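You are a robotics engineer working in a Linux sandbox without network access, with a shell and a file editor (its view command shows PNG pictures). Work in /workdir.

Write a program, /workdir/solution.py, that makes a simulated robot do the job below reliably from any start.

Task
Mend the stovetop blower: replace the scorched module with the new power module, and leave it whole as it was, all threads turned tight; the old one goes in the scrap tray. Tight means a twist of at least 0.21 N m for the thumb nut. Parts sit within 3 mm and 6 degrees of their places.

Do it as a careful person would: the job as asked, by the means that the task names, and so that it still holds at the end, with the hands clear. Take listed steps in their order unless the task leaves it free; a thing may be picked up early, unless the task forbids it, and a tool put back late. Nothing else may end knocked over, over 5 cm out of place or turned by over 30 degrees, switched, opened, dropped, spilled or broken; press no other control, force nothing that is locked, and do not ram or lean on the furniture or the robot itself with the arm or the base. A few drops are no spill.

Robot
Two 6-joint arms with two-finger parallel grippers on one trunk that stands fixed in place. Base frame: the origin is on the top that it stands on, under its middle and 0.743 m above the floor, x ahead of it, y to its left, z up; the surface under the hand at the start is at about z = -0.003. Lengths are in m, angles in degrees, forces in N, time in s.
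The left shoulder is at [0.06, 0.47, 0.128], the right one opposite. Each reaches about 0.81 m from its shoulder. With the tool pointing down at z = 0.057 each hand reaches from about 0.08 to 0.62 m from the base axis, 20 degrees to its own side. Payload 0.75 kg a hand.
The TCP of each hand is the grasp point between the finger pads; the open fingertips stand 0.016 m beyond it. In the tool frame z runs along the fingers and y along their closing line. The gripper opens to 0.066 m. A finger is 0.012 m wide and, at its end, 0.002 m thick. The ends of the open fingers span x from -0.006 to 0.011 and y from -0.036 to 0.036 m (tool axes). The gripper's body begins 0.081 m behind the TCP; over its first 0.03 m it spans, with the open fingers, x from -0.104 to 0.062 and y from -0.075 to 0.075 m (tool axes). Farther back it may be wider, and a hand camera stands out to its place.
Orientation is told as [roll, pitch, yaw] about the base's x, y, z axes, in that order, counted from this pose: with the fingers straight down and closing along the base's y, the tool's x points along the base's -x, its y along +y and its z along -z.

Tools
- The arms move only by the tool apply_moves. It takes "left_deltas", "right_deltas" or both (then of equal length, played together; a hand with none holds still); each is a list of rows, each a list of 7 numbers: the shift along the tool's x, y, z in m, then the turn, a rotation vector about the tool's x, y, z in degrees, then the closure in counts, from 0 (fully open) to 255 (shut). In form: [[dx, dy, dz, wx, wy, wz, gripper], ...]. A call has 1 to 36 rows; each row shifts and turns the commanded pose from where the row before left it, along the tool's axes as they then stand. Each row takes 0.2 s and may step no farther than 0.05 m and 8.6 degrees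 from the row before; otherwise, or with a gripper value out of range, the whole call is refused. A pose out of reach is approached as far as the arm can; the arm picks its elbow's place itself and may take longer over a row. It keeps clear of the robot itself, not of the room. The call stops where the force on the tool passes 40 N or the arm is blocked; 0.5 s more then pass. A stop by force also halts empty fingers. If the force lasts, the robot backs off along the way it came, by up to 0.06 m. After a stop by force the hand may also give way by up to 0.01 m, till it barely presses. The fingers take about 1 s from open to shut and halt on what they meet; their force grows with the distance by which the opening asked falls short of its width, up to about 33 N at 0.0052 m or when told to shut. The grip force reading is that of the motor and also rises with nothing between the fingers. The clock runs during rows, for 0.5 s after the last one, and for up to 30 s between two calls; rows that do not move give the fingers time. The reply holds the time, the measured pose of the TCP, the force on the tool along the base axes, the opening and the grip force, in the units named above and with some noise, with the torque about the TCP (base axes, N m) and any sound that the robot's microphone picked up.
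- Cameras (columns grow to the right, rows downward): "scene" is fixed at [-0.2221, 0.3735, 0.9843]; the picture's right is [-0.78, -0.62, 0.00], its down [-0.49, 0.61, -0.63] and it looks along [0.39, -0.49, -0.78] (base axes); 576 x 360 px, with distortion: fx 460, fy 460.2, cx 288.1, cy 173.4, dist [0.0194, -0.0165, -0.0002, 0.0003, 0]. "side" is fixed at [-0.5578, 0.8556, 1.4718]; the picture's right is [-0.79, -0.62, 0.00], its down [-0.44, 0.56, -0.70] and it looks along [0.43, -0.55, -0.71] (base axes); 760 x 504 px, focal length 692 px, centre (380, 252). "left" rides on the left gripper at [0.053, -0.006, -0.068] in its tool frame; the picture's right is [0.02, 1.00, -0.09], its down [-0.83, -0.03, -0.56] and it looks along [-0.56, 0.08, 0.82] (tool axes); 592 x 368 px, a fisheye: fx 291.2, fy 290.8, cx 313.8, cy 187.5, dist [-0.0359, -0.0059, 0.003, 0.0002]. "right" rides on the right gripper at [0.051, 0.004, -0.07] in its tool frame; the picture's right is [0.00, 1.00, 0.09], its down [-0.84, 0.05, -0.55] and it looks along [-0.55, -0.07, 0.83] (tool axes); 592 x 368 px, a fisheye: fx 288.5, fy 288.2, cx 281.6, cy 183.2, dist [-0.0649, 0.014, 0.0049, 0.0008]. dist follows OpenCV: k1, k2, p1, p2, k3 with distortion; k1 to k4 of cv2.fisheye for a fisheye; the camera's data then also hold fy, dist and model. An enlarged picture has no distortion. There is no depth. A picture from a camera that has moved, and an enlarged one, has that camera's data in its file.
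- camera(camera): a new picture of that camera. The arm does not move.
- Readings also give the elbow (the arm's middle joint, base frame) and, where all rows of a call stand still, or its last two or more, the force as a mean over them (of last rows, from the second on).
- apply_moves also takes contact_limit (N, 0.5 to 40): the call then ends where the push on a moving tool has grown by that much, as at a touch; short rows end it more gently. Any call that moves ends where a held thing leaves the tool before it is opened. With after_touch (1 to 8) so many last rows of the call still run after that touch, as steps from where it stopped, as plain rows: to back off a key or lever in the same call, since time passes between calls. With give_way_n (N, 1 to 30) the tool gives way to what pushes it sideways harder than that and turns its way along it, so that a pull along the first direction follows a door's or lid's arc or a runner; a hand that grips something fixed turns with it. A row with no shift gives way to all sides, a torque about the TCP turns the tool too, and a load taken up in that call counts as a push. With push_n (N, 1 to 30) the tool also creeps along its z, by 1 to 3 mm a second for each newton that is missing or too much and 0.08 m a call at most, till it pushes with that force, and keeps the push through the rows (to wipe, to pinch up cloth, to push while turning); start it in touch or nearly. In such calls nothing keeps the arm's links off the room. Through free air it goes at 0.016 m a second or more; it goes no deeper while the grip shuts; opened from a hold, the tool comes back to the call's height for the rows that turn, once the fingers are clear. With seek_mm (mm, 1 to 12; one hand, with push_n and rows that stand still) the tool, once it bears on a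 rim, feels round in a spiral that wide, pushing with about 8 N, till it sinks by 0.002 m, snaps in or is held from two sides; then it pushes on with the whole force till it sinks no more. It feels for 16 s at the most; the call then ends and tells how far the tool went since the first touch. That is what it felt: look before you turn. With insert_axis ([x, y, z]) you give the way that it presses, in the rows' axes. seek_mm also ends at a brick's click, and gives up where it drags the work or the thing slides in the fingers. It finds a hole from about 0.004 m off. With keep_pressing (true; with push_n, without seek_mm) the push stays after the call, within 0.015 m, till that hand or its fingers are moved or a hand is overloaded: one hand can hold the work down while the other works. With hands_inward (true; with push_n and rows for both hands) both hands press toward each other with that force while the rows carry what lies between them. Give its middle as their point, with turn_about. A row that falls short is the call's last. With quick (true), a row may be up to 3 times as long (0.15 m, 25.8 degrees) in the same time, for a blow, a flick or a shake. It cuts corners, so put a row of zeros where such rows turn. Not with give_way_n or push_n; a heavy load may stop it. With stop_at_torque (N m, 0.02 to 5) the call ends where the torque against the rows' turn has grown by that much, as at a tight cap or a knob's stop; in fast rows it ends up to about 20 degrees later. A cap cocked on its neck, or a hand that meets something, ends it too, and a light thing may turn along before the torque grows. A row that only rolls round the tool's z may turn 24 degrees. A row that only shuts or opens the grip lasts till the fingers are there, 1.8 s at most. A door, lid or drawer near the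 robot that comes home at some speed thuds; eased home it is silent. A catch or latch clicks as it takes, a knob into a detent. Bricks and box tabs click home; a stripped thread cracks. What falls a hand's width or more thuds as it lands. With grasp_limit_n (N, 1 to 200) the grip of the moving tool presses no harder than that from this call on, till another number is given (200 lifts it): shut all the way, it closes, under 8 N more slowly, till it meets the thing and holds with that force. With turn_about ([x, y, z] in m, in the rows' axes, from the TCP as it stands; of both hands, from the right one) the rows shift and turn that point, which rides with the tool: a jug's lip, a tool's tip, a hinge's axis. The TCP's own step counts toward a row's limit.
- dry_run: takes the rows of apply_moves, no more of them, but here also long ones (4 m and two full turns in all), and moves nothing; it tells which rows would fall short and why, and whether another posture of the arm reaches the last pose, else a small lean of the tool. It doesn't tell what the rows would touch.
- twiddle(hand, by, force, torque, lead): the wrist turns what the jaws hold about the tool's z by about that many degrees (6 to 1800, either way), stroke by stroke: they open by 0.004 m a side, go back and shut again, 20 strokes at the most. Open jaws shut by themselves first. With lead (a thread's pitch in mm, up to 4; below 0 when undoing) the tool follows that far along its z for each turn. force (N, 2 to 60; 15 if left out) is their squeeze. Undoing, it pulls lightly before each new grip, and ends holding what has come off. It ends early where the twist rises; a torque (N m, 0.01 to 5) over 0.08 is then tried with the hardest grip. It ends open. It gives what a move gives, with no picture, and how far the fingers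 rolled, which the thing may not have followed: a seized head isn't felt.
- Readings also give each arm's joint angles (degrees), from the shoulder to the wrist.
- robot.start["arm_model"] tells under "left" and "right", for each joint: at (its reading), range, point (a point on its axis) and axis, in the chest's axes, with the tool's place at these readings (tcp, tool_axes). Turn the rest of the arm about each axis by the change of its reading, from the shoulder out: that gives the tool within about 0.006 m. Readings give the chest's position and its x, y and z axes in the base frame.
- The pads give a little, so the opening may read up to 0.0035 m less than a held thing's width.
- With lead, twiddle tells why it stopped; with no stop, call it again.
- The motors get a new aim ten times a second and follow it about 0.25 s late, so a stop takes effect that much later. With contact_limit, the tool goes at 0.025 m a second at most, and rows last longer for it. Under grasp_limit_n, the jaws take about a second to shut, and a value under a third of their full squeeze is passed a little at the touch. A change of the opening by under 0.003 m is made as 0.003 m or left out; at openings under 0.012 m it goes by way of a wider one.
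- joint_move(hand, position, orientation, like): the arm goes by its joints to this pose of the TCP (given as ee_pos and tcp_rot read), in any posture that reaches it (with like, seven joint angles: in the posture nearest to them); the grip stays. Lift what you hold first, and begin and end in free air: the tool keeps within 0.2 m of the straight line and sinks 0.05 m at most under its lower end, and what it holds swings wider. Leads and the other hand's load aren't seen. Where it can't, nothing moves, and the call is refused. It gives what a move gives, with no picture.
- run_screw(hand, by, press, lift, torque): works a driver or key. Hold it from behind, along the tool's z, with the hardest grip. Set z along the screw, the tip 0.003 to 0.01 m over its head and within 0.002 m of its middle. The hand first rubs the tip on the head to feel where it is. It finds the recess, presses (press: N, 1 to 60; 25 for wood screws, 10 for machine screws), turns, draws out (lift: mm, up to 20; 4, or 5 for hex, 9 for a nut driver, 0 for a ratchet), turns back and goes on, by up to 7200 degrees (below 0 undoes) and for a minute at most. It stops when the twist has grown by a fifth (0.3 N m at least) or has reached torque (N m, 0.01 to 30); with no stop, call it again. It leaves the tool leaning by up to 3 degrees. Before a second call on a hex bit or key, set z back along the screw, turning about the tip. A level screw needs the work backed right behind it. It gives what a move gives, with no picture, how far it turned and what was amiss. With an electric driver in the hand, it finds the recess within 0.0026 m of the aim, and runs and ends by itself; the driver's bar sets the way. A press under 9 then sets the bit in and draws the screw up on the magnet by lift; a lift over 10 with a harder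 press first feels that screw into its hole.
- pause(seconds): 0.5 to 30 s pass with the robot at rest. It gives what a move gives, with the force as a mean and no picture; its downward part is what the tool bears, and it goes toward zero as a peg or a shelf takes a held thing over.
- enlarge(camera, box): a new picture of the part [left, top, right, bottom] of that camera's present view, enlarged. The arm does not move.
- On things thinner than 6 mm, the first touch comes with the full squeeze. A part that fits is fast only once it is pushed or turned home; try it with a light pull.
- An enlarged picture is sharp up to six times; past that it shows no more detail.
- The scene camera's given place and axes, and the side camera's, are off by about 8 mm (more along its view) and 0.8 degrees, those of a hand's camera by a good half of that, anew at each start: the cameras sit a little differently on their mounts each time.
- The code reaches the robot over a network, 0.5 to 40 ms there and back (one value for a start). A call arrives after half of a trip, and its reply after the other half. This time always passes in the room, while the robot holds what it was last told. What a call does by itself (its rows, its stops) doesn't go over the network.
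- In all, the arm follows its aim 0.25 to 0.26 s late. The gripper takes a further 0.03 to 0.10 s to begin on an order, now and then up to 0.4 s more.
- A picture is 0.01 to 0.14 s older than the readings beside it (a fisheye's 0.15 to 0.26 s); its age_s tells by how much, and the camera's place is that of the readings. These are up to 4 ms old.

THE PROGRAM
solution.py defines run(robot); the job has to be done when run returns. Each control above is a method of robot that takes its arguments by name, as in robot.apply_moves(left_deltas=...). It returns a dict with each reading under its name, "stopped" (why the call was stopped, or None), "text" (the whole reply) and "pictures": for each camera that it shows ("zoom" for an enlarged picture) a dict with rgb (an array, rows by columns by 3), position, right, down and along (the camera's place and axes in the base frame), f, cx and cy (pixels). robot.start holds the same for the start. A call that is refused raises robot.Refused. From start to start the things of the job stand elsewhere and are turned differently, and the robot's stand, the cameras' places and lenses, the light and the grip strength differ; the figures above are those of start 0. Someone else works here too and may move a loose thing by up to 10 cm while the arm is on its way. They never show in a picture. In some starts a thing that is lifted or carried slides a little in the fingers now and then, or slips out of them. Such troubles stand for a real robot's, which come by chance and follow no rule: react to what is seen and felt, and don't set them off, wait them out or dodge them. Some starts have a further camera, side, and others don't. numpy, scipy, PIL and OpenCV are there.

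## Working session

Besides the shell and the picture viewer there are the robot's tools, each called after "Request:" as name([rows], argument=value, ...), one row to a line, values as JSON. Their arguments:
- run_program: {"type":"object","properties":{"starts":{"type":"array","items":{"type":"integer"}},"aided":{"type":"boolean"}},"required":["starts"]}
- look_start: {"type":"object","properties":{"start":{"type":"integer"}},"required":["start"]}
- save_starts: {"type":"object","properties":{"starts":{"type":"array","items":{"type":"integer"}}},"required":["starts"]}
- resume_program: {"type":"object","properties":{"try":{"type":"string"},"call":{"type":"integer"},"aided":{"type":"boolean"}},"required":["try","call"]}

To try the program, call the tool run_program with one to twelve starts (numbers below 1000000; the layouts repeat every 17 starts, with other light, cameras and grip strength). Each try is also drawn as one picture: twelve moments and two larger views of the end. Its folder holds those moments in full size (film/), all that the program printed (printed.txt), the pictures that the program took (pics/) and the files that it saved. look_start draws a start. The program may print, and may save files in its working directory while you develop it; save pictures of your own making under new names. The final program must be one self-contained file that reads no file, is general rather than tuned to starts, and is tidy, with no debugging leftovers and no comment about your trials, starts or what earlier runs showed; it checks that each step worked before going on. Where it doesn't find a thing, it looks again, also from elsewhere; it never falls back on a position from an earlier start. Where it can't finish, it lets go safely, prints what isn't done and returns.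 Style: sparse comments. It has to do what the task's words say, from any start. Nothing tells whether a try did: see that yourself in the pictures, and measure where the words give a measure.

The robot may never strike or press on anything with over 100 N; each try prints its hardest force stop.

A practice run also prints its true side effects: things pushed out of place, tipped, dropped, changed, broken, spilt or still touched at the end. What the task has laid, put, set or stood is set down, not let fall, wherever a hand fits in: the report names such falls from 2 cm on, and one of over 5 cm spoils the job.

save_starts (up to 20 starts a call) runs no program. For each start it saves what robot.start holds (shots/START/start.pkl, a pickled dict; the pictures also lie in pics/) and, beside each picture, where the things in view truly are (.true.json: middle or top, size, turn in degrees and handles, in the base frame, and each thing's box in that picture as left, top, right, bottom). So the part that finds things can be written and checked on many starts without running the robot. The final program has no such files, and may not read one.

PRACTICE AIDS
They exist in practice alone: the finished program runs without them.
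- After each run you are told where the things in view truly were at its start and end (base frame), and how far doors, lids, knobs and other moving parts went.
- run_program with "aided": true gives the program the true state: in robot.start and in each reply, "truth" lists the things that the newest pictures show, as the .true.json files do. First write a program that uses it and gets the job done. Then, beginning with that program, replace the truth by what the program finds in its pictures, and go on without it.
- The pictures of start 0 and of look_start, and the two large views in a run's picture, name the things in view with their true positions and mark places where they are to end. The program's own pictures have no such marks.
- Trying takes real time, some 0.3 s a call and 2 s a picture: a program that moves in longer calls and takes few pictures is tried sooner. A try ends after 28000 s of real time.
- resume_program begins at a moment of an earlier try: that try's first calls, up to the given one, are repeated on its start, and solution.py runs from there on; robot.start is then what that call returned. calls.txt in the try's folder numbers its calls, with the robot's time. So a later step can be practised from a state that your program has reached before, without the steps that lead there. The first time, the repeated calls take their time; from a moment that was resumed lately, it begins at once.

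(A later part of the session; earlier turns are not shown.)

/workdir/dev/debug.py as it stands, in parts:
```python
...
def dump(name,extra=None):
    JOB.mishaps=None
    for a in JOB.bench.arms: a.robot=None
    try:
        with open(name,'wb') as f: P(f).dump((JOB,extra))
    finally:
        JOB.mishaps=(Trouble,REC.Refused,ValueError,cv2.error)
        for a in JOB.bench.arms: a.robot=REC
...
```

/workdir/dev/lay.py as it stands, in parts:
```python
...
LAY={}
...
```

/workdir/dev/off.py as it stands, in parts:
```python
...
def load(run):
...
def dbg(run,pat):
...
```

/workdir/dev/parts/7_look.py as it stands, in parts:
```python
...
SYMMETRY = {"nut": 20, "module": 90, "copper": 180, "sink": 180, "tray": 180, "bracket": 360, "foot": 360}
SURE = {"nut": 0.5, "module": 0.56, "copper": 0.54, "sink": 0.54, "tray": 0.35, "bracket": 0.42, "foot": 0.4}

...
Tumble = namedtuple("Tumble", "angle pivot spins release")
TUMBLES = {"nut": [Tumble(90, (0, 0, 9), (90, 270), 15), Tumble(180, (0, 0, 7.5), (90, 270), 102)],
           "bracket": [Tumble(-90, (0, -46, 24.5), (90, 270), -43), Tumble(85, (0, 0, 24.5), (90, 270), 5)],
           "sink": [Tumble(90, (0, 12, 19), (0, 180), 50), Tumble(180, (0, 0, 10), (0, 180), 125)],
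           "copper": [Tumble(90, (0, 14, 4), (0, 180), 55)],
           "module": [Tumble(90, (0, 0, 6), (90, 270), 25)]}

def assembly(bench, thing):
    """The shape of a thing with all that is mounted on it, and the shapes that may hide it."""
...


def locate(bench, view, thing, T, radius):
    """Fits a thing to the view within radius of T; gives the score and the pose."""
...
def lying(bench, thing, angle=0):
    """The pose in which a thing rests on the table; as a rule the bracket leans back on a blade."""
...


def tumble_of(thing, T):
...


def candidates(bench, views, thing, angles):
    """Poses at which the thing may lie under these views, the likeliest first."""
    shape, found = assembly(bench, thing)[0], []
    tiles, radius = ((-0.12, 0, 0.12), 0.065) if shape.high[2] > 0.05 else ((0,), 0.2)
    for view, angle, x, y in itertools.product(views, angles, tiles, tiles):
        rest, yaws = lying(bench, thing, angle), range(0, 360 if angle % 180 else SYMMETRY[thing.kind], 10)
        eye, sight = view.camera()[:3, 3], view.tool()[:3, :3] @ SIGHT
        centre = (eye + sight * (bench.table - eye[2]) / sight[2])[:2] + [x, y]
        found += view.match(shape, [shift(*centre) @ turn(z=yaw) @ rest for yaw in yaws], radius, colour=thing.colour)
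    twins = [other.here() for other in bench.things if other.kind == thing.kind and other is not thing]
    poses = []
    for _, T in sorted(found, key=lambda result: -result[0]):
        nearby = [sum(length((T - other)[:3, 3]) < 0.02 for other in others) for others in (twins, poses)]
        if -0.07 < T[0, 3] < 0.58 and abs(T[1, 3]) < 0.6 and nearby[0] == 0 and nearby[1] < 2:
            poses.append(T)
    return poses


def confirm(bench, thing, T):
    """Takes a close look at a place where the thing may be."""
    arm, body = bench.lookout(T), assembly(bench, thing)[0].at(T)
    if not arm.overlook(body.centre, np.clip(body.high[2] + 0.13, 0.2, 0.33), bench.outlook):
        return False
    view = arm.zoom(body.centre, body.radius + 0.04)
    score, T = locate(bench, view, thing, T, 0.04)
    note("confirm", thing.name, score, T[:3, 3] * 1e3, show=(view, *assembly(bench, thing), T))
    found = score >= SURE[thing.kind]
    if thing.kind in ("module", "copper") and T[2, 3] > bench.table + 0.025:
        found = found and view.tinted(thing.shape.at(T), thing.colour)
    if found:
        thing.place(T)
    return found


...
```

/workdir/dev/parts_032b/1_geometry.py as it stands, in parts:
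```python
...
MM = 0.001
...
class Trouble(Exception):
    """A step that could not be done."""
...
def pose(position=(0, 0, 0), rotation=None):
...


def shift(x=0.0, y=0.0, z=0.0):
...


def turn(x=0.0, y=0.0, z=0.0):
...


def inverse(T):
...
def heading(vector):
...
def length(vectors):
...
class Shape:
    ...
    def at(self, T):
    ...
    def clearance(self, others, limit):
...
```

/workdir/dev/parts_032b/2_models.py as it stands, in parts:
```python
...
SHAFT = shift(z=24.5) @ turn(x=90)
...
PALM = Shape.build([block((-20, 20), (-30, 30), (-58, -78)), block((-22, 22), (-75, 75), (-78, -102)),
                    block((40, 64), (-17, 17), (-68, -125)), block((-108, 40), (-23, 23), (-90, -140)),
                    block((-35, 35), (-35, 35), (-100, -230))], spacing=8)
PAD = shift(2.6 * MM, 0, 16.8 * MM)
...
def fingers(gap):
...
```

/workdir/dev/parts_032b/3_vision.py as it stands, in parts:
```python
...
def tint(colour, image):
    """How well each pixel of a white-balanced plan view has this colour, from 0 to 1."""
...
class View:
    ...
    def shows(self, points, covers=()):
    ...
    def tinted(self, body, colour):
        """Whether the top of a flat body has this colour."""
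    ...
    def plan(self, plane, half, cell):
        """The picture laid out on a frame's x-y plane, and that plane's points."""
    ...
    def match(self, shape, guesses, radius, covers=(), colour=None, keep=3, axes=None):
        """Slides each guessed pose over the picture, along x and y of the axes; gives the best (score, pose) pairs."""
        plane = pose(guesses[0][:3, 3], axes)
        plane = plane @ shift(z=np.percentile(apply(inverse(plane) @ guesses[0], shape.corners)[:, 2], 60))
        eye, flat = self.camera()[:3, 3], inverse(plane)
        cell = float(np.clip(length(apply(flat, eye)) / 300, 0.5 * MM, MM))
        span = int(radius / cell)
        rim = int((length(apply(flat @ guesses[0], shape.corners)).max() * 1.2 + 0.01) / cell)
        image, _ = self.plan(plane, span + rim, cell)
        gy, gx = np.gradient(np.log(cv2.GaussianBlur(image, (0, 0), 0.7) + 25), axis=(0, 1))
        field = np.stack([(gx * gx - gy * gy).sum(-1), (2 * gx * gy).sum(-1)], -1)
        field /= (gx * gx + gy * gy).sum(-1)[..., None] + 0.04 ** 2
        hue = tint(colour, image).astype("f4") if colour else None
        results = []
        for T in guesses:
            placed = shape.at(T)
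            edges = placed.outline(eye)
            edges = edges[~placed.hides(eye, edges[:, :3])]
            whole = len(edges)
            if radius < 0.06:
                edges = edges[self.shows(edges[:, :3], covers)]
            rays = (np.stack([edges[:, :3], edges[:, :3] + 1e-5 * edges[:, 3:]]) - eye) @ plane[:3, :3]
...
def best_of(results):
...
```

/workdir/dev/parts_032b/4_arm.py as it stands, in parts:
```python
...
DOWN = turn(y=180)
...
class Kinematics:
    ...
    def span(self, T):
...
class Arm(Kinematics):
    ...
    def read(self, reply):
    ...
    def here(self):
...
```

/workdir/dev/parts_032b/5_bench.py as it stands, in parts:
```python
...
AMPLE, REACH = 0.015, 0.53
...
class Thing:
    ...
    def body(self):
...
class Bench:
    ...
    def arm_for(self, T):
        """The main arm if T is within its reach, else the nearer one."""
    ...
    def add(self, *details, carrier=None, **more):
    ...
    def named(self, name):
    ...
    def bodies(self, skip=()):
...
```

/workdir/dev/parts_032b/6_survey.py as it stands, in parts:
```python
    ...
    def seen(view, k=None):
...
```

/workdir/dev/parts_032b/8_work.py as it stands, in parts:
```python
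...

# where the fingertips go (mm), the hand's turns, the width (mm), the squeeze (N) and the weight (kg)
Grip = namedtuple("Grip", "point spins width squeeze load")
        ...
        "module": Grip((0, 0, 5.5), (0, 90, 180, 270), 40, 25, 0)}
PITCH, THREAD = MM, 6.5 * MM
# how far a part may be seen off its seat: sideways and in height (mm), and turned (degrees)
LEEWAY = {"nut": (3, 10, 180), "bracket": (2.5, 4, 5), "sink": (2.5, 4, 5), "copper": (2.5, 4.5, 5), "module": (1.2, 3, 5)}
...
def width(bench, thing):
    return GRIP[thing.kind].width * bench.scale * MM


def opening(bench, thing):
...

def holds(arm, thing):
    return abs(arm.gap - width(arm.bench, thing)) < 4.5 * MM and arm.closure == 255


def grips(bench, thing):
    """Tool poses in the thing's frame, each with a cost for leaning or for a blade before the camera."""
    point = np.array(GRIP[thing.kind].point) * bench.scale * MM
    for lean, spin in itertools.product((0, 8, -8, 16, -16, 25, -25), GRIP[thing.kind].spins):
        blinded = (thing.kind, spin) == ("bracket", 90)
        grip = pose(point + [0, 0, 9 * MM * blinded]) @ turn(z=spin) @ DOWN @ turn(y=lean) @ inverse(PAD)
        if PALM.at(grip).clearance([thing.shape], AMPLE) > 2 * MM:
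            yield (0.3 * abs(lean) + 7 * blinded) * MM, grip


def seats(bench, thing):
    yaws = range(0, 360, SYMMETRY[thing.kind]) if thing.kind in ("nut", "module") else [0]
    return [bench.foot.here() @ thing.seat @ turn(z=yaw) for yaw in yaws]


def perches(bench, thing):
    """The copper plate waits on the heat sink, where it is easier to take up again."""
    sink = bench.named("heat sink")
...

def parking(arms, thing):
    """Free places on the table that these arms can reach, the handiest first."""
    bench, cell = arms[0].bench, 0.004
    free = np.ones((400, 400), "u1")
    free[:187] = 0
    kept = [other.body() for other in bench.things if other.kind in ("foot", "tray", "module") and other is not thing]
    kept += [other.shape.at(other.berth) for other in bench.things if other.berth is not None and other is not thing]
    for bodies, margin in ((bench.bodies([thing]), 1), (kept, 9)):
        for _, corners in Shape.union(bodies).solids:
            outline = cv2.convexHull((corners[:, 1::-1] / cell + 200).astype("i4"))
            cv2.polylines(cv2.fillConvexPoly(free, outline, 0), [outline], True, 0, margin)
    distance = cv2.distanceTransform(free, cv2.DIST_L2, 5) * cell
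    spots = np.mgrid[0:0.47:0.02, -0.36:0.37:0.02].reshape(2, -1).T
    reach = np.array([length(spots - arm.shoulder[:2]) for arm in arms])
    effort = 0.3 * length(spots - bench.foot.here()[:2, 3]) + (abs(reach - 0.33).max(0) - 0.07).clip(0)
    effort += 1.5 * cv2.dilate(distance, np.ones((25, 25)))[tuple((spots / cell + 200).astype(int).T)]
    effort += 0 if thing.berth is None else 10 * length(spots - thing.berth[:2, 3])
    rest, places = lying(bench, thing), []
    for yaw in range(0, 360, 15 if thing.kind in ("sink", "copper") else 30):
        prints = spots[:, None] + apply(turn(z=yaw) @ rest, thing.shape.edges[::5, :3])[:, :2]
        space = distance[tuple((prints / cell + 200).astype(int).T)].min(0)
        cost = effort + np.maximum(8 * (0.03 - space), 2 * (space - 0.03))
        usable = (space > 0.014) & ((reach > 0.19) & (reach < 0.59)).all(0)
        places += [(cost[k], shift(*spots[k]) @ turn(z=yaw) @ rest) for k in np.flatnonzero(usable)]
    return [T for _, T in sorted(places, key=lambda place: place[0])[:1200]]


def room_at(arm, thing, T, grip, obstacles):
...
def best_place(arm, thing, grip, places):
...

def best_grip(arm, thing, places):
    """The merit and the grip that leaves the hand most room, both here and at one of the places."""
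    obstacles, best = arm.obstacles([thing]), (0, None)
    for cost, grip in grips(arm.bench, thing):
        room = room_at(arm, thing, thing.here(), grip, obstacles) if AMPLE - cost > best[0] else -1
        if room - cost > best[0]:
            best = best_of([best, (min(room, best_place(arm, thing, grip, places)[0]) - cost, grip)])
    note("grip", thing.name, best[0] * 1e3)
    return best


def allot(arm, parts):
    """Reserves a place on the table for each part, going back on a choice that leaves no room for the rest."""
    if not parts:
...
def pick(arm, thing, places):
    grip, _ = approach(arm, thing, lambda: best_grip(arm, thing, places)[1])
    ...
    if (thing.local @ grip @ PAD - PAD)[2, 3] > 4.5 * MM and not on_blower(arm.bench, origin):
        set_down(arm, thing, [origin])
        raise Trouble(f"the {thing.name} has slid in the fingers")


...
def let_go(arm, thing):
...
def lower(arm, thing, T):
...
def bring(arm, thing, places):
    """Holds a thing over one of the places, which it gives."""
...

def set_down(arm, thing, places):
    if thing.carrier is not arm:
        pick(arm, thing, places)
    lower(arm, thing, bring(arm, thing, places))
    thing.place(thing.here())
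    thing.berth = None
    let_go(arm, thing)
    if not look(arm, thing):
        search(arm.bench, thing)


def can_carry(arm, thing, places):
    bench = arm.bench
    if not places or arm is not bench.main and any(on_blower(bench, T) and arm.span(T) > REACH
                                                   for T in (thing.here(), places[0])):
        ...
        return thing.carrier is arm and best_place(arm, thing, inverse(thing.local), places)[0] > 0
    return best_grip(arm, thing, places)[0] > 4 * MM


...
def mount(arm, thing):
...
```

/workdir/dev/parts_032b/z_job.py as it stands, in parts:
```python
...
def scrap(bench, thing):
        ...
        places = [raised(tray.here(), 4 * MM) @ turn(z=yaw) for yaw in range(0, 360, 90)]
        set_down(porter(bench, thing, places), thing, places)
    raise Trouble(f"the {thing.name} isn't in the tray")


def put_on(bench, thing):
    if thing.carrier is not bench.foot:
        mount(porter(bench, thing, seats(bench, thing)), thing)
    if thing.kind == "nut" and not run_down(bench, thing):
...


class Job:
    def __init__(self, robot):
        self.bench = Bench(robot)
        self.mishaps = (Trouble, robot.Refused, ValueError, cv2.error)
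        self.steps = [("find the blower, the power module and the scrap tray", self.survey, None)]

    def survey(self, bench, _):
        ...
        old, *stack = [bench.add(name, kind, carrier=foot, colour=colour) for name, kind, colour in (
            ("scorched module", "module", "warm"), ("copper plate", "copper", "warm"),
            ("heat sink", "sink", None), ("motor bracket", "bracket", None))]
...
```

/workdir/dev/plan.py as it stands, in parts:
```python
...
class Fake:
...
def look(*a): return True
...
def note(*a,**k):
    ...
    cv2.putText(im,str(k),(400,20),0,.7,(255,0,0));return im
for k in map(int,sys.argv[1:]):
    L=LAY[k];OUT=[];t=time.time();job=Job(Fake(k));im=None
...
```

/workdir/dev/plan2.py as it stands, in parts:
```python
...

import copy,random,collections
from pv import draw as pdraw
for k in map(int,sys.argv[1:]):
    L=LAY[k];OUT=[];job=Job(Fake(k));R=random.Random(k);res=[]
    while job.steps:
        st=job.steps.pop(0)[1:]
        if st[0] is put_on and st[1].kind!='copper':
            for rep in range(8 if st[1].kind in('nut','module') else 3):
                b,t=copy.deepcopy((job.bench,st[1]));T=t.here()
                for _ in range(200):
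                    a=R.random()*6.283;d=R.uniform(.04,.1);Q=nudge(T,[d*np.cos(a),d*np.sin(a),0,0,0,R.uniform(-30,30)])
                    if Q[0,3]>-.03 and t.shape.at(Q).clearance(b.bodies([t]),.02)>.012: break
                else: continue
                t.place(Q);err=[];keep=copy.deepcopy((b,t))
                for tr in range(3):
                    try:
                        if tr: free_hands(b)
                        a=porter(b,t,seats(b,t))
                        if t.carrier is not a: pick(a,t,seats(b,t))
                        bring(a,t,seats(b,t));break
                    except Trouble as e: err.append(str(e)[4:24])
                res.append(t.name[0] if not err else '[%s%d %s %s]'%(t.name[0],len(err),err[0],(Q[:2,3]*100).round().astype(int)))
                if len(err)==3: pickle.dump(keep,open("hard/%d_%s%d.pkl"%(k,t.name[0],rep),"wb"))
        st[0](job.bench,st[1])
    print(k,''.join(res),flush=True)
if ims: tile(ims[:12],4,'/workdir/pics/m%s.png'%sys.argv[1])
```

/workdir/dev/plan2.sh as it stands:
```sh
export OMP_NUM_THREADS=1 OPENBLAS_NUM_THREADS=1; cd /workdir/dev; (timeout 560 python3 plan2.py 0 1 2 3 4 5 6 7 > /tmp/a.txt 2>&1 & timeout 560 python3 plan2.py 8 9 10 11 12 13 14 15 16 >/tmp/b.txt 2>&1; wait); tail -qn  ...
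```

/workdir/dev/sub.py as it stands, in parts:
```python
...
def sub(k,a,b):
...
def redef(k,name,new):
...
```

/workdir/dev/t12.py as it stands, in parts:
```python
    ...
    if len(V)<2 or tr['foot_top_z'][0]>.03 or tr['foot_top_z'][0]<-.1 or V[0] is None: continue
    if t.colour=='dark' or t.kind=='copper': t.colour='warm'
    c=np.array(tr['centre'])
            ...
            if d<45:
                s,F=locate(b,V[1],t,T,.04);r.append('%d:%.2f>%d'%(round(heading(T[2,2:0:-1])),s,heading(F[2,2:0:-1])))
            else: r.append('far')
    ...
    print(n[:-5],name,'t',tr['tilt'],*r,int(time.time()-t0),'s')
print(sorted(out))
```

View /workdir/pics/m.png

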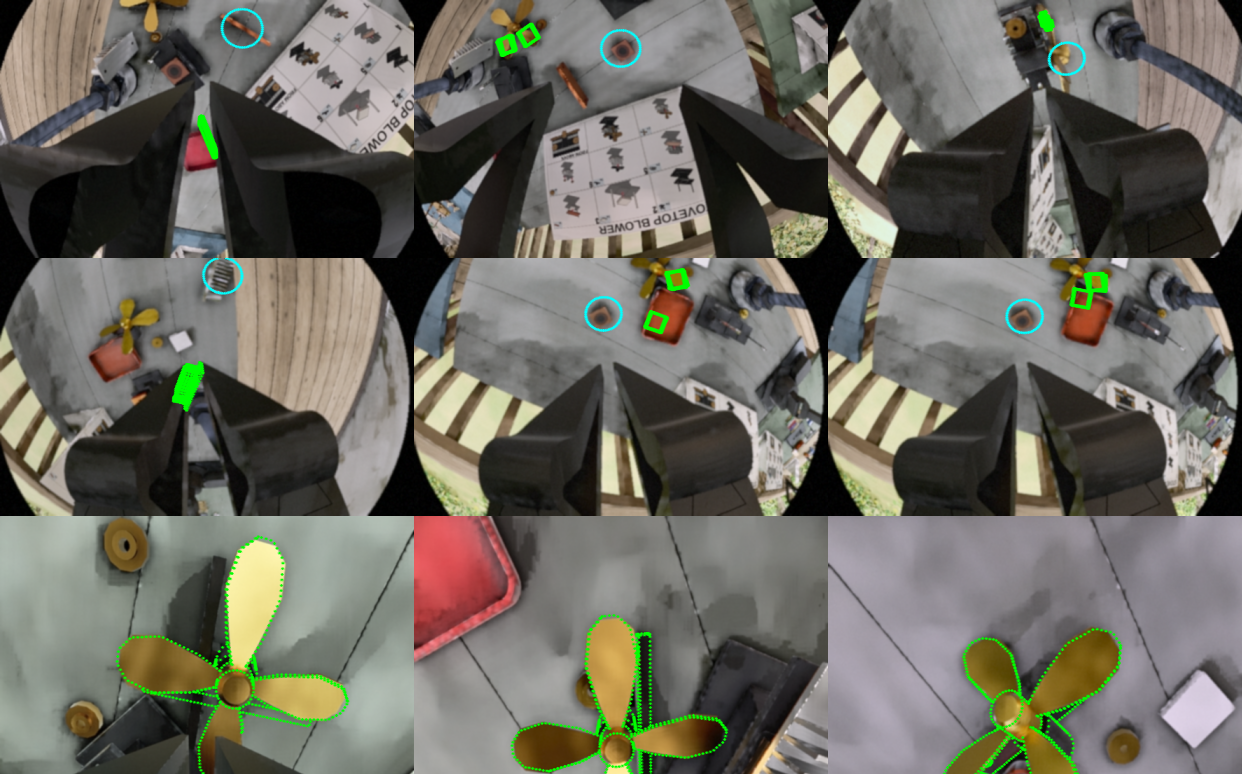

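```bash
cd /workdir/dev && cat > e7.py <<'P'
from sub import *
sub(3,'''        image, _ = self.plan(plane, span + rim, cell)
''','''        image, grid = self.plan(plane, span + rim, cell)
''')
sub(3,'''        hue = tint(colour, image).astype("f4") if colour else None
''','''        hue = tint(colour, image).astype("f4") if colour else 1
        if covers and radius >= 0.06:
            shown = self.shows(grid[::4, ::4].reshape(-1, 3), covers).reshape(grid[::4, ::4].shape[:2])
            shown = cv2.resize(shown.astype("f4"), image.shape[:2])
            field, hue = field * shown[..., None], hue * shown
''')
sub(7,'''    shape, found = assembly(bench, thing)[0], []
''','''    shape, found = assembly(bench, thing)[0], []
    covers = [other.body() for other in bench.things if thing not in (other, other.carrier) and other.local is not None
              and (other is not bench.tray or shape.radius > 0.04)]
''')
sub(7,'''radius, colour=thing.colour)''','''radius, covers, thing.colour, 30)''')
sub(7,'''    score, T = locate(bench, view, thing, T, 0.04)
''','''    score, T = locate(bench, view, thing, T, 0.04)
    score, T = best_of([(score, T)] + [locate(bench, view, thing, G, 0.01) for G in lookalikes(bench, thing, T)])
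''')
sub(7,'''def confirm(bench, thing, T):''','''def lookalikes(bench, thing, T):
    """Poses that can be taken for T from above: the nut upside down, or the bracket turned by a blade."""
    if thing.kind == "nut":
        return [T @ shift(z=thing.shape.high[2]) @ turn(x=180)]
    axle = shift(z=SHAFT[2, 3] * bench.scale * MM)
    return [T @ axle @ turn(y=a) @ inverse(axle) for a in (90, 180, 270) if thing.kind == "bracket" and tumble_of(thing, T)]


def confirm(bench, thing, T):''')
sub('z','("scorched module", "module", "warm")','("scorched module", "module", "brass")')
P
python3 e7.py; sed -i "s/if t.colour=='dark' or t.kind=='copper': t.colour='warm'/t.colour={'dark':'brass'}.get(t.colour,'warm' if t.kind=='copper' else t.colour)/; s/s,F=locate(b,V\[1\],t,T,.04);r.app/s,F=locate(b,V[1],t,T,.04);s,F=best_of([(s,F)]+[locate(b,V[1],t,G,.01) for G in lookalikes(b,t,F)]);r.app/; s/^print(sorted(out))//" t12.py; python3 t12.py; cat > t14.py <<'P'
exec(open('off.py').read())
# survey candidates with masks, and colour checks in the seat
for d in sorted(glob.glob('/workdir/runs/032_*')+glob.glob('/workdir/runs/029_*')):
    r=d.split('/')[-1];V=next(dbg(r,'*_scan'))[2];f=sorted(glob.glob(d+'/dbg/*_step.pkl'))[1].split('/')[-1][:-4];b=next(dbg(r,f))[1].bench;o=[]
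    for v in V: v.arm=b.arms[v.arm.side=='right']
    ts=[b.named('power module'),b.tray];H=[t.here() for t in ts];b.tray.local=None
    for t,T in zip(ts,H): o.append(''.join('#' if length((C-T)[:2,3])<.025 else '.' for C in candidates(b,V,t,[0])[:3]))
    step='';seen=set()
    for l in open(d+'/log.txt'):
        if '=====' in l: step=' '.join(l.split()[2:5])
        K={'take_off scorched module':('look','brass'),'put_on power module':('misfit','white'),'take_off copper plate':('look','warm'),'put_on copper plate':('misfit','warm')}
        if step in K and l.split()[1:2]==[K[step][0]] and step not in seen:
            seen.add(step);_,J,(v,nm,T)=next(dbg(r,'%04d_%s'%(int(l.split()[0]),K[step][0])));t=J.bench.named(step.split(None,1)[1]);o.append(int(v.tinted(t.body(),K[step][1])))
    print(r[-3:],*o,end=' | ',flush=True)
P
time python3 t14.py
```

```text
1:0475 second nut t 180 0:0.62>-179 0:0.62>-179 far | 180:0.62>-179 180:0.63>-179 far | 1 s
10:0231 first nut t 180 0:0.66>-179 0:0.66>-179 far | 180:0.66>179 180:0.66>179 far | 1 s
10:0355 second nut t 180 0:0.67>-179 0:0.67>-179 far | 180:0.66>179 180:0.68>179 far | 1 s
10:0377 motor bracket t 0 -43:0.28>-44 -43:0.27>-53 -43:0.24>-44 | -90:0.48>-88 -90:0.48>-89 -90:0.51>-88 | 11 s
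10:0399 heat sink t 110 | far far | 1 s
10:0449 copper plate t 90 far far far | 90:0.26>90 90:0.69>90 far | 1 s
10:0476 scorched module t 0 0:0.55>0 far 0:0.55>0 | far far far | 1 s
12:0291 motor bracket t 0 -43:0.30>-47 -43:0.30>-47 -43:0.25>-43 | -90:0.48>-91 -90:0.48>-91 -90:0.48>-91 | 11 s
4:0157 first nut t 90 0:0.23>179 0:0.24>0 far | 90:0.20>-90 90:0.18>90 90:0.76>-90 | 2 s
8:0316 motor bracket t 48 -43:0.46>-42 -43:0.46>-42 -43:0.46>-42 | -90:0.26>-90 -90:0.25>-84 85:0.24>103 | 12 s
8:0421 heat sink t 90 0:0.27>0 0:0.30>0 0:0.30>0 | 180:0.33>-179 180:0.27>-179 far | 2 s
8:0472 scorched module t 0 0:0.57>0 0:0.57>0 far | 90:0.30>90 90:0.22>90 far | 1 s
8:0498 scorched module t 0 0:0.62>0 0:0.62>0 far | 90:0.29>90 90:0.22>90 90:0.26>89 | 1 s
8:0522 scorched module t 0 0:0.64>0 0:0.64>0 far | 90:0.31>89 90:0.28>89 far | 1 s
8:0548 scorched module t 0 0:0.70>0 0:0.70>0 far | 90:0.45>90 90:0.47>90 far | 1 s
102 ##. ### 1 1 1 | 105 ##. ### 1 1 1 | 106 ##. ### 1 1 1 | 109 ##. ### 1 1 1 | 113 ##. ### 1 1 1 | 115 ##. ### 1 1 1 | 116 ##. ### 1 1 1 | 117 ##. ### 1 1 1 | 120 ##. ### 1 1 1 | 121 ##. ### 1 1 1 | 122 ##. ##. 1 1 1 | 124 ##. ### 1 1 1 | 125 ##. ### 1 1 1 | 126 ##. ### 1 1 1 | 127 ##. ### 1 1 1 | 128 ##. ### 1 1 1 | 129 ##. ### 1 1 1 | 131 ##. ### 1 1 1 | 133 ##. ### 1 1 1 | 135 ##. ### 1 1 1 | 
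real	2m24.548s
user	3m28.763s
sys	0m0.854s
```

```bash
cd /workdir/dev && cat > e8.py <<'P'
from sub import *
sub(7,'shift(z=thing.shape.high[2]) @ turn(x=180)]','shift(z=thing.shape.high[2]) @ turn(y=180)]')
sub(7,'"module": 0.56,','"module": 0.52,')
s=open('parts/8_work.py').read()
i=s.index('# where the fingertips');j=s.index('PITCH, THREAD')
s=s[:i]+'''# where the fingertips go (mm), the hand's turns, the widths to be felt (mm), the squeeze (N) and the weight (kg)
Grip = namedtuple("Grip", "point spins widths squeeze load")
GRIP = {"nut": Grip((0, 0, 3.2), range(0, 360, 30), (25,), 15, 0),
        "bracket": Grip((0, -4, 12), (270, 90), (28, 22), 200, 0.15),
        "sink": Grip((0, 0, 19), (0, 180), (50, 38), 200, 0.15),
        "copper": Grip((0, 0, 2), (0, 180), (40, 8), 200, 0.3),
        "module": Grip((0, 0, 5.5), (0, 90, 180, 270), (40,), 25, 0)}
# leans of the hand (degrees), each with the clearance that it has to gain (mm)
LEANS = {sign * lean: cost for lean, cost in ((0, 0), (8, 2.4), (16, 4.8), (25, 7.5), (35, 11), (45, 11.5)) for sign in (1, -1)}
'''+s[j:]
open('parts/8_work.py','w').write(s)
sub(8,'GRIP[thing.kind].width * bench','GRIP[thing.kind].widths[0] * bench')
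redef(8,'holds','''def holds(arm, thing):
    widths = np.array(GRIP[thing.kind].widths) * arm.bench.scale * MM
    return abs(arm.gap - widths).min() < 4.5 * MM and arm.closure == 255
''')
redef(8,'grips','''def grips(bench, thing):
    """Tool poses in the thing's frame, each with a cost for being awkward."""
    def grip(point, angle, spin, lean, depth):
        hand = turn(x=-angle) @ turn(z=spin) @ DOWN @ turn(y=lean) @ shift(z=depth * MM) @ inverse(PAD)
        return pose(np.array(point) * bench.scale * MM) @ hand

    usual, tumble, options = GRIP[thing.kind], tumble_of(thing, thing.here()), []
    for lean, spin in itertools.product(LEANS, () if tumble else usual.spins):
        blinded = (thing.kind, spin) == ("bracket", 90)
        options.append((LEANS[lean] + 7 * blinded, grip(usual.point, 0, spin, lean, -9 * blinded - 3 * (abs(lean) > 30))))
    if tumble or thing.kind == "bracket":
        angle, pivot, spins, _ = tumble or TUMBLES["bracket"][0]
        options += [(12 + LEANS[lean] / 2, grip(pivot, angle, spin, lean, 3))
                    for lean in LEANS for spin in spins if spin % 180 or not lean]
    return [(cost * MM, T) for cost, T in options if PALM.at(T).clearance([thing.shape], AMPLE) > 2 * MM
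            and fingers(opening(bench, thing)).at(T).clearance([thing.shape], AMPLE) > MM]
''')
redef(8,'best_grip','''def best_grip(arm, thing, places):
    """The merit and the grip that leaves the hand most room, both here and at one of the places."""
    def merit(room, cost):
        return room - cost - AMPLE * (room < 4.5 * MM) if room > MM else -1

    obstacles, best = arm.obstacles([thing]), (-1, None)
    for cost, grip in grips(arm.bench, thing):
        room = room_at(arm, thing, thing.here(), grip, obstacles) if AMPLE - cost > best[0] else -1
        if merit(room, cost) > best[0]:
            best = best_of([best, (merit(min(room, best_place(arm, thing, grip, places)[0]), cost), grip)])
    note("grip", thing.name, best[0] * 1e3)
    return best
''')
sub(8,'def parking(arms, thing):','def parking(arms, thing, angle=0):')
sub(8,'rest, places = lying(bench, thing), []','rest, places = lying(bench, thing, angle), []')
sub(8,'def can_carry(arm, thing, places):','def can_carry(arm, thing, places, least=4 * MM):')
sub(8,'return best_grip(arm, thing, places)[0] > 4 * MM','return best_grip(arm, thing, places)[0] > least')
redef(8,'porter','''def relay(bench, thing, taker, angle=0):
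    """Moves a thing to a free place within the taker's reach, with whichever hand can get at it."""
    for least, giver in itertools.product((4 * MM, -10 * MM, -1), (taker.partner, taker)):
        stops = parking([giver, taker], thing, angle)
        if can_carry(giver, thing, stops, least):
            set_down(giver, thing, stops)
            return


def porter(bench, thing, places):
    """The arm that takes a thing to one of the places, after setting it right or nearer if need be."""
    taker = bench.arm_for(places[0])
    for _ in range(3):
        if tumble := tumble_of(thing, thing.here()):
            relay(bench, thing, taker, tumble.release)
    if tumble_of(thing, thing.here()):
        raise Trouble(f"the {thing.name} lies on the wrong face")
    for arm in sorted(bench.arms, key=lambda arm: max(arm.span(thing.here()), arm.span(places[0]))):
        if can_carry(arm, thing, places):
            return arm
    relay(bench, thing, taker)
    return thing.carrier if thing.carrier in bench.arms else taker
''')
redef(8,'set_down','''def set_down(arm, thing, places):
    bench = arm.bench
    if thing.carrier is not arm:
        pick(arm, thing, places)
    place = bring(arm, thing, places)
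    lower(arm, thing, place)
    thing.place(thing.here())
    thing.berth, thing.lost = None, True
    let_go(arm, thing)
    topples = place[2, :3] @ lying(bench, thing)[2, :3] < 0.98
    if topples or not look(arm, thing):
        search(bench, thing)
    thing.lost = False
''')
P
python3 e8.py; python3 - <<'P'
s=open('plan.py').read()
i=s.index('for k in map(int,sys.argv[1:])')
open('plan3.py','w').write(s[:i]+'''
for f in sorted(glob.glob('hard/*'))[int(sys.argv[1])::2]:
    b,t=pickle.load(open(f,'rb'));OUT=[];t0=time.time()
    try:
        a=porter(b,t,seats(b,t))
        if t.carrier is not a: pick(a,t,seats(b,t))
        bring(a,t,seats(b,t))
    except Trouble as e: OUT.append(str(e))
    print(f[5:-4],int(time.time()-t0),*OUT,flush=True)
''')
open('plan4.py','w').write(s[:i]+'''
import copy,random
NEXT={('nut',15):0,('nut',102):90,('bracket',5):0,('sink',50):0,('sink',125):90,('copper',55):0,('module',25):0}
_s=search
for k in map(int,sys.argv[1:]):
    L=LAY[k];OUT=[];job=Job(Fake(k));R=random.Random(k)
    while job.steps:
        st=job.steps.pop(0)[1:]
        if st[0] is put_on and st[1].name!='first nut':
            def search(b,t,v=None):
                H=t.here();t.place(shift(*H[:2,3])@turn(z=heading(H[:2,0]))@lying(b,t,NEXT[t.kind,min([x[1] for x in NEXT if x[0]==t.kind],key=lambda a:abs(a-heading(H[2,2:0:-1])))]))
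            for tu in TUMBLES[st[1].kind]:
                b,t=copy.deepcopy((job.bench,st[1]));OUT=[];t0=time.time()
                for _ in range(200):
                    Q=shift(*(b.foot.here()[:2,3]+[R.uniform(-.15,.15),R.uniform(-.2,.2)]))@turn(z=R.uniform(0,360))@lying(b,t,tu.angle)
                    if Q[0,3]>-.03 and t.shape.at(Q).clearance(b.bodies([t]),.02)>.012: break
                t.place(Q)
                try:
                    a=porter(b,t,seats(b,t))
                    if t.carrier is not a: pick(a,t,seats(b,t))
                    bring(a,t,seats(b,t))
                except Trouble as e: OUT.append('FAIL '+str(e)[4:])
                print(t.kind,tu.angle,k,'%ds'%(time.time()-t0),*[o.split(':')[-1].split('@')[0] for o in OUT if o[0]!='>'],flush=True)
            search=_s
        st[0](job.bench,st[1])
''')
P
export OMP_NUM_THREADS=1 OPENBLAS_NUM_THREADS=1; (timeout 560 python3 plan3.py 0 > /tmp/a.txt 2>&1 & timeout 560 python3 plan3.py 1 >/tmp/b.txt 2>&1; wait); tail -qn 12 /tmp/a.txt /tmp/b.txt
```

```text
0_p2 12 Rpow:-6/45@37 >51 Lpow:9/0@51
14_m0 0 the hand can't get at the motor bracket
14_m2 0 the hand can't get at the motor bracket
14_s2 5 Lsec:3/45@18 >35 Lsec:9/0@35
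15_m0 0 Rmot:2/90@35 >32 the hand can't get at the motor bracket
1_m1 0 Lmot:0/82@54 >47 Rmot:0/65@47
3_m1 1 Lmot:0/65@23 >26 Lmot:0/65@26
5_f7 4 Rfir:-6/35@67 >55 Lfir:10/0@44
6_s7 3 Rsec:4/35@45 >41 Rsec:10/0@41
9_m0 0 Rmot:2/90@20 >31 the hand can't get at the motor bracket
9_m2 0 Rmot:2/90@19 >30 the hand can't get at the motor bracket
11_f0 4 Rfir:0/45@24 >37 Rfir:0/35@37
14_m1 0 the hand can't get at the motor bracket
14_s1 6 Lsec:3/45@21 >35 Lsec:9/0@35
14_s6 5 Lsec:3/35@25 >35 Lsec:9/0@35
16_h1 0 the hand can't get at the heat sink
1_m2 0 Lmot:-2/65@59 >47 Rmot:0/65@47
4_m1 0 Rmot:2/90@39 >29 the hand can't get at the motor bracket
6_m0 0 Rmot:-1/65@55 >47 Lmot:-2/55@47
7_s3 3 Rsec:0/45@58 >49 Lsec:9/0@45
9_m1 0 Rmot:2/90@20 >31 the hand can't get at the motor bracket
```

```bash
cd /workdir/dev; export OMP_NUM_THREADS=1 OPENBLAS_NUM_THREADS=1; (timeout 560 python3 plan4.py 0 1 2 > /tmp/a.txt 2>&1 & timeout 560 python3 plan4.py 5 8 12 >/tmp/b.txt 2>&1; wait); cat /tmp/a.txt /tmp/b.txt | sort | cut -c1-70 | paste - - -
```

```text
bracket -90 0 0s 2/90 2/90 FAIL hand can't get at the motor bracket	bracket -90 1 1s 2/90 2/90 2/90	bracket -90 12 1s 2/90 2/90 FAIL hand can't get at the motor bracket
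bracket -90 2 0s 2/90 2/90 FAIL hand can't get at the motor bracket	bracket -90 5 1s 2/90 2/90 0/65	bracket -90 8 1s 2/90 2/90 FAIL hand can't get at the motor bracket
bracket 85 0 1s 2/85 15/0	bracket 85 1 2s 2/85 15/0 -2/55	bracket 85 12 2s 2/85 15/0
bracket 85 2 1s -2/40 2/90 FAIL hand can't get at the motor bracket	bracket 85 5 1s 2/85 15/0	bracket 85 8 3s 0/69 FAIL e is no clear way for the arm
copper 90 0 0s 2/90 12/0	copper 90 1 0s 2/90 4/8	copper 90 12 0s -7/90 12/0
copper 90 2 0s 2/90 12/0	copper 90 5 2s 2/90 12/0	copper 90 8 0s 2/90 12/0
module 90 0 55s FAIL power module lies on the wrong face	module 90 1 83s FAIL power module lies on the wrong face	module 90 12 12s 0/74 10/0
module 90 2 13s FAIL power module lies on the wrong face	module 90 5 2s -6/82 9/0	module 90 8 4s 0/65 9/0
nut 180 0 50s -1/155 FAIL second nut lies on the wrong face	nut 180 1 34s -2/145 -26/65 8/8	nut 180 12 67s -2/155 0/65 8/0
nut 180 2 13s FAIL second nut lies on the wrong face	nut 180 5 11s FAIL second nut lies on the wrong face	nut 180 8 82s -28/155 FAIL second nut lies on the wrong face
nut 90 0 22s -6/65 10/16 FAIL hand can't get at the second nut	nut 90 1 13s 0/65 8/8	nut 90 12 1s FAIL second nut lies on the wrong face
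nut 90 2 87s FAIL second nut lies on the wrong face	nut 90 5 0s FAIL second nut lies on the wrong face	nut 90 8 8s 0/65 7/8
sink 180 0 1s 2/180 2/90 15/0	sink 180 1 1s 2/180 2/90 15/0	sink 180 12 1s 2/180 2/90 15/0
sink 180 2 1s 2/180 2/90 15/0	sink 180 5 2s FAIL heat sink lies on the wrong face	sink 180 8 1s 2/180 2/90 15/0
sink 90 0 1s 2/90 15/0	sink 90 1 0s 2/90 15/0	sink 90 12 0s 2/90 15/0
sink 90 2 2s -22/90 12/8	sink 90 5 1s 2/90 12/8	sink 90 8 1s FAIL heat sink lies on the wrong face
```

```bash
cd /workdir/dev && grep -c "def relay" parts/8_work.py
cat > e9.py <<'P'
from sub import *
sub(7,'Tumble(90, (0, 0, 9), (90, 270), 15)','Tumble(90, (0, 0, 9), (90, 270), 30)')
sub(7,'Tumble(90, (0, 0, 6), (90, 270), 25)','Tumble(90, (0, 0, 6), (90, 270), 45)')
sub(8,'[(12 + LEANS[lean] / 2, grip(','[(12 * (not tumble) + LEANS[lean] / 4, grip(')
redef(8,'relay','''def relay(bench, thing, taker, places):
    """Moves a thing, with whichever hand can get at it, to where the taker can carry it on to one of the places."""
    def handy(T):
        return any(room_at(taker, thing, T, grip, obstacles) > 8 * MM for grip in onward)

    obstacles, tumble = taker.obstacles([thing]), tumble_of(thing, thing.here())
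    fitting = (grip for _, grip in grips(bench, thing) if best_place(taker, thing, grip, places)[0] > 6 * MM)
    onward = list(itertools.islice(fitting, 2))
    for least, giver in itertools.product((4 * MM, -10 * MM, -1), (taker.partner, taker)):
        stops = list(itertools.islice(filter(handy, parking([giver, taker], thing, tumble.angle if tumble else 0)), 150))
        if can_carry(giver, thing, stops, least):
            return set_down(giver, thing, stops)
''')
redef(8,'porter','''def porter(bench, thing, places):
    """The arm that takes a thing to one of the places, after a stop on the table if neither can as it lies."""
    taker = bench.arm_for(places[0])
    for arm in sorted(bench.arms, key=lambda arm: max(arm.span(thing.here()), arm.span(places[0]))):
        if can_carry(arm, thing, places):
            return arm
    relay(bench, thing, taker, places)
    return thing.carrier if thing.carrier in bench.arms else taker


def set_right(bench, thing):
    """Tips a part that has tumbled back onto its proper face."""
    for _ in range(4):
        tumble = tumble_of(thing, thing.here())
        if not tumble:
            return
        places = parking([bench.arm_for(thing.here())], thing, tumble.release)[:240]
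        set_down(porter(bench, thing, places), thing, places)
    raise Trouble(f"the {thing.name} lies on the wrong face")
''')
sub('z','''        set_down(porter(bench, thing, places), thing, places)
''','''        set_right(bench, thing)
        set_down(porter(bench, thing, places), thing, places)
''')
sub('z','''        mount(porter(''','''        set_right(bench, thing)
        mount(porter(''')
sub('z','(Trouble, robot.Refused, ValueError, cv2.error)','(Trouble, robot.Refused, ValueError, IndexError, cv2.error)')
P
python3 e9.py; sed -i 's/ValueError,cv2.error/ValueError,IndexError,cv2.error/' debug.py
export OMP_NUM_THREADS=1 OPENBLAS_NUM_THREADS=1; (timeout 280 python3 plan3.py 0 > /tmp/a.txt 2>&1 & timeout 280 python3 plan3.py 1 >/tmp/b.txt 2>&1; wait); tail -qn 12 /tmp/a.txt /tmp/b.txt | paste - - -
```

```text
1
0_p2 6 Rpow:-6/45@37 >51 Lpow:9/0@51	14_m0 6 the hand can't get at the motor bracket	14_m2 6 the hand can't get at the motor bracket
14_s2 19 Lsec:3/45@18 >35 Lsec:9/0@35	15_m0 3 Rmot:2/90@35 >29 Rmot:12/0@28	1_m1 3 Lmot:2/82@54 >42 Rmot:14/0@57
3_m1 8 Lmot:1/65@23 >25 Lmot:15/0@25	5_f7 16 Rfir:-6/35@67 >55 Lfir:10/0@44	6_s7 13 Rsec:4/35@45 >41 Rsec:10/0@41
9_m0 4 Rmot:2/90@20 >29 Rmot:9/0@29	9_m2 4 Rmot:2/90@19 >29 Rmot:9/0@29	11_f0 20 Rfir:0/45@24 >27 Rfir:9/0@27
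14_m1 6 the hand can't get at the motor bracket	14_s1 19 Lsec:3/45@21 >35 Lsec:9/0@35	14_s6 20 Lsec:3/35@25 >35 Lsec:9/0@35
16_h1 5 the hand can't get at the heat sink	1_m2 3 Lmot:0/55@59 >55 Rmot:10/0@39	4_m1 4 Rmot:2/90@39 >29 Rmot:9/0@29
6_m0 3 Rmot:1/65@55 >37 Lmot:11/0@57	7_s3 13 Rsec:0/45@58 >53 Lsec:10/0@41	9_m1 4 Rmot:2/90@20 >29 Rmot:9/0@29
```

```bash
cd /workdir/dev; export OMP_NUM_THREADS=1 OPENBLAS_NUM_THREADS=1; (timeout 560 python3 plan4.py 0 1 2 > /tmp/a.txt 2>&1 & timeout 560 python3 plan4.py 5 8 12 >/tmp/b.txt 2>&1; wait); cat /tmp/a.txt /tmp/b.txt | sort | cut -c1-60 | paste - - -
```

```text
bracket -90 0 0s FAIL hand can't get at the motor bracket	bracket -90 1 0s 15/90	bracket -90 12 0s FAIL hand can't get at the motor bracket
bracket -90 2 3s 12/45 FAIL e is no clear way for the arm	bracket -90 5 0s 13/65	bracket -90 8 0s FAIL hand can't get at the motor bracket
bracket 85 0 0s 13/69	bracket 85 1 0s 15/85 2/90	bracket 85 12 3s 15/85
bracket 85 2 3s 13/69	bracket 85 5 0s FAIL hand can't get at the motor bracket	bracket 85 8 0s FAIL hand can't get at the motor bracket
copper 90 0 0s FAIL hand can't get at the copper plate	copper 90 1 0s FAIL hand can't get at the copper plate	copper 90 12 0s FAIL hand can't get at the copper plate
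copper 90 2 0s FAIL hand can't get at the copper plate	copper 90 5 0s FAIL hand can't get at the copper plate	copper 90 8 0s FAIL hand can't get at the copper plate
module 90 0 2s 14/98 9/0	module 90 1 2s 15/90 8/8	module 90 12 0s 6/74
module 90 2 1s 14/82 8/8	module 90 5 0s 4/65	module 90 8 0s FAIL hand can't get at the power module
nut 180 0 0s FAIL hand can't get at the second nut	nut 180 1 0s FAIL hand can't get at the second nut	nut 180 12 0s FAIL hand can't get at the second nut
nut 180 2 0s FAIL hand can't get at the second nut	nut 180 5 0s FAIL hand can't get at the second nut	nut 180 8 0s FAIL hand can't get at the second nut
nut 90 0 4s 15/90 10/74	nut 90 1 0s 11/74	nut 90 12 15s FAIL hand can't get at the second nut
nut 90 2 0s 10/82	nut 90 5 13s FAIL hand can't get at the second nut	nut 90 8 0s 5/65
sink 180 0 0s FAIL hand can't get at the heat sink	sink 180 1 0s FAIL hand can't get at the heat sink	sink 180 12 0s FAIL hand can't get at the heat sink
sink 180 2 0s FAIL hand can't get at the heat sink	sink 180 5 0s FAIL hand can't get at the heat sink	sink 180 8 0s FAIL hand can't get at the heat sink
sink 90 0 0s FAIL hand can't get at the heat sink	sink 90 1 0s FAIL hand can't get at the heat sink	sink 90 12 0s -13/90
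sink 90 2 0s FAIL hand can't get at the heat sink	sink 90 5 0s FAIL hand can't get at the heat sink	sink 90 8 0s FAIL hand can't get at the heat sink
```

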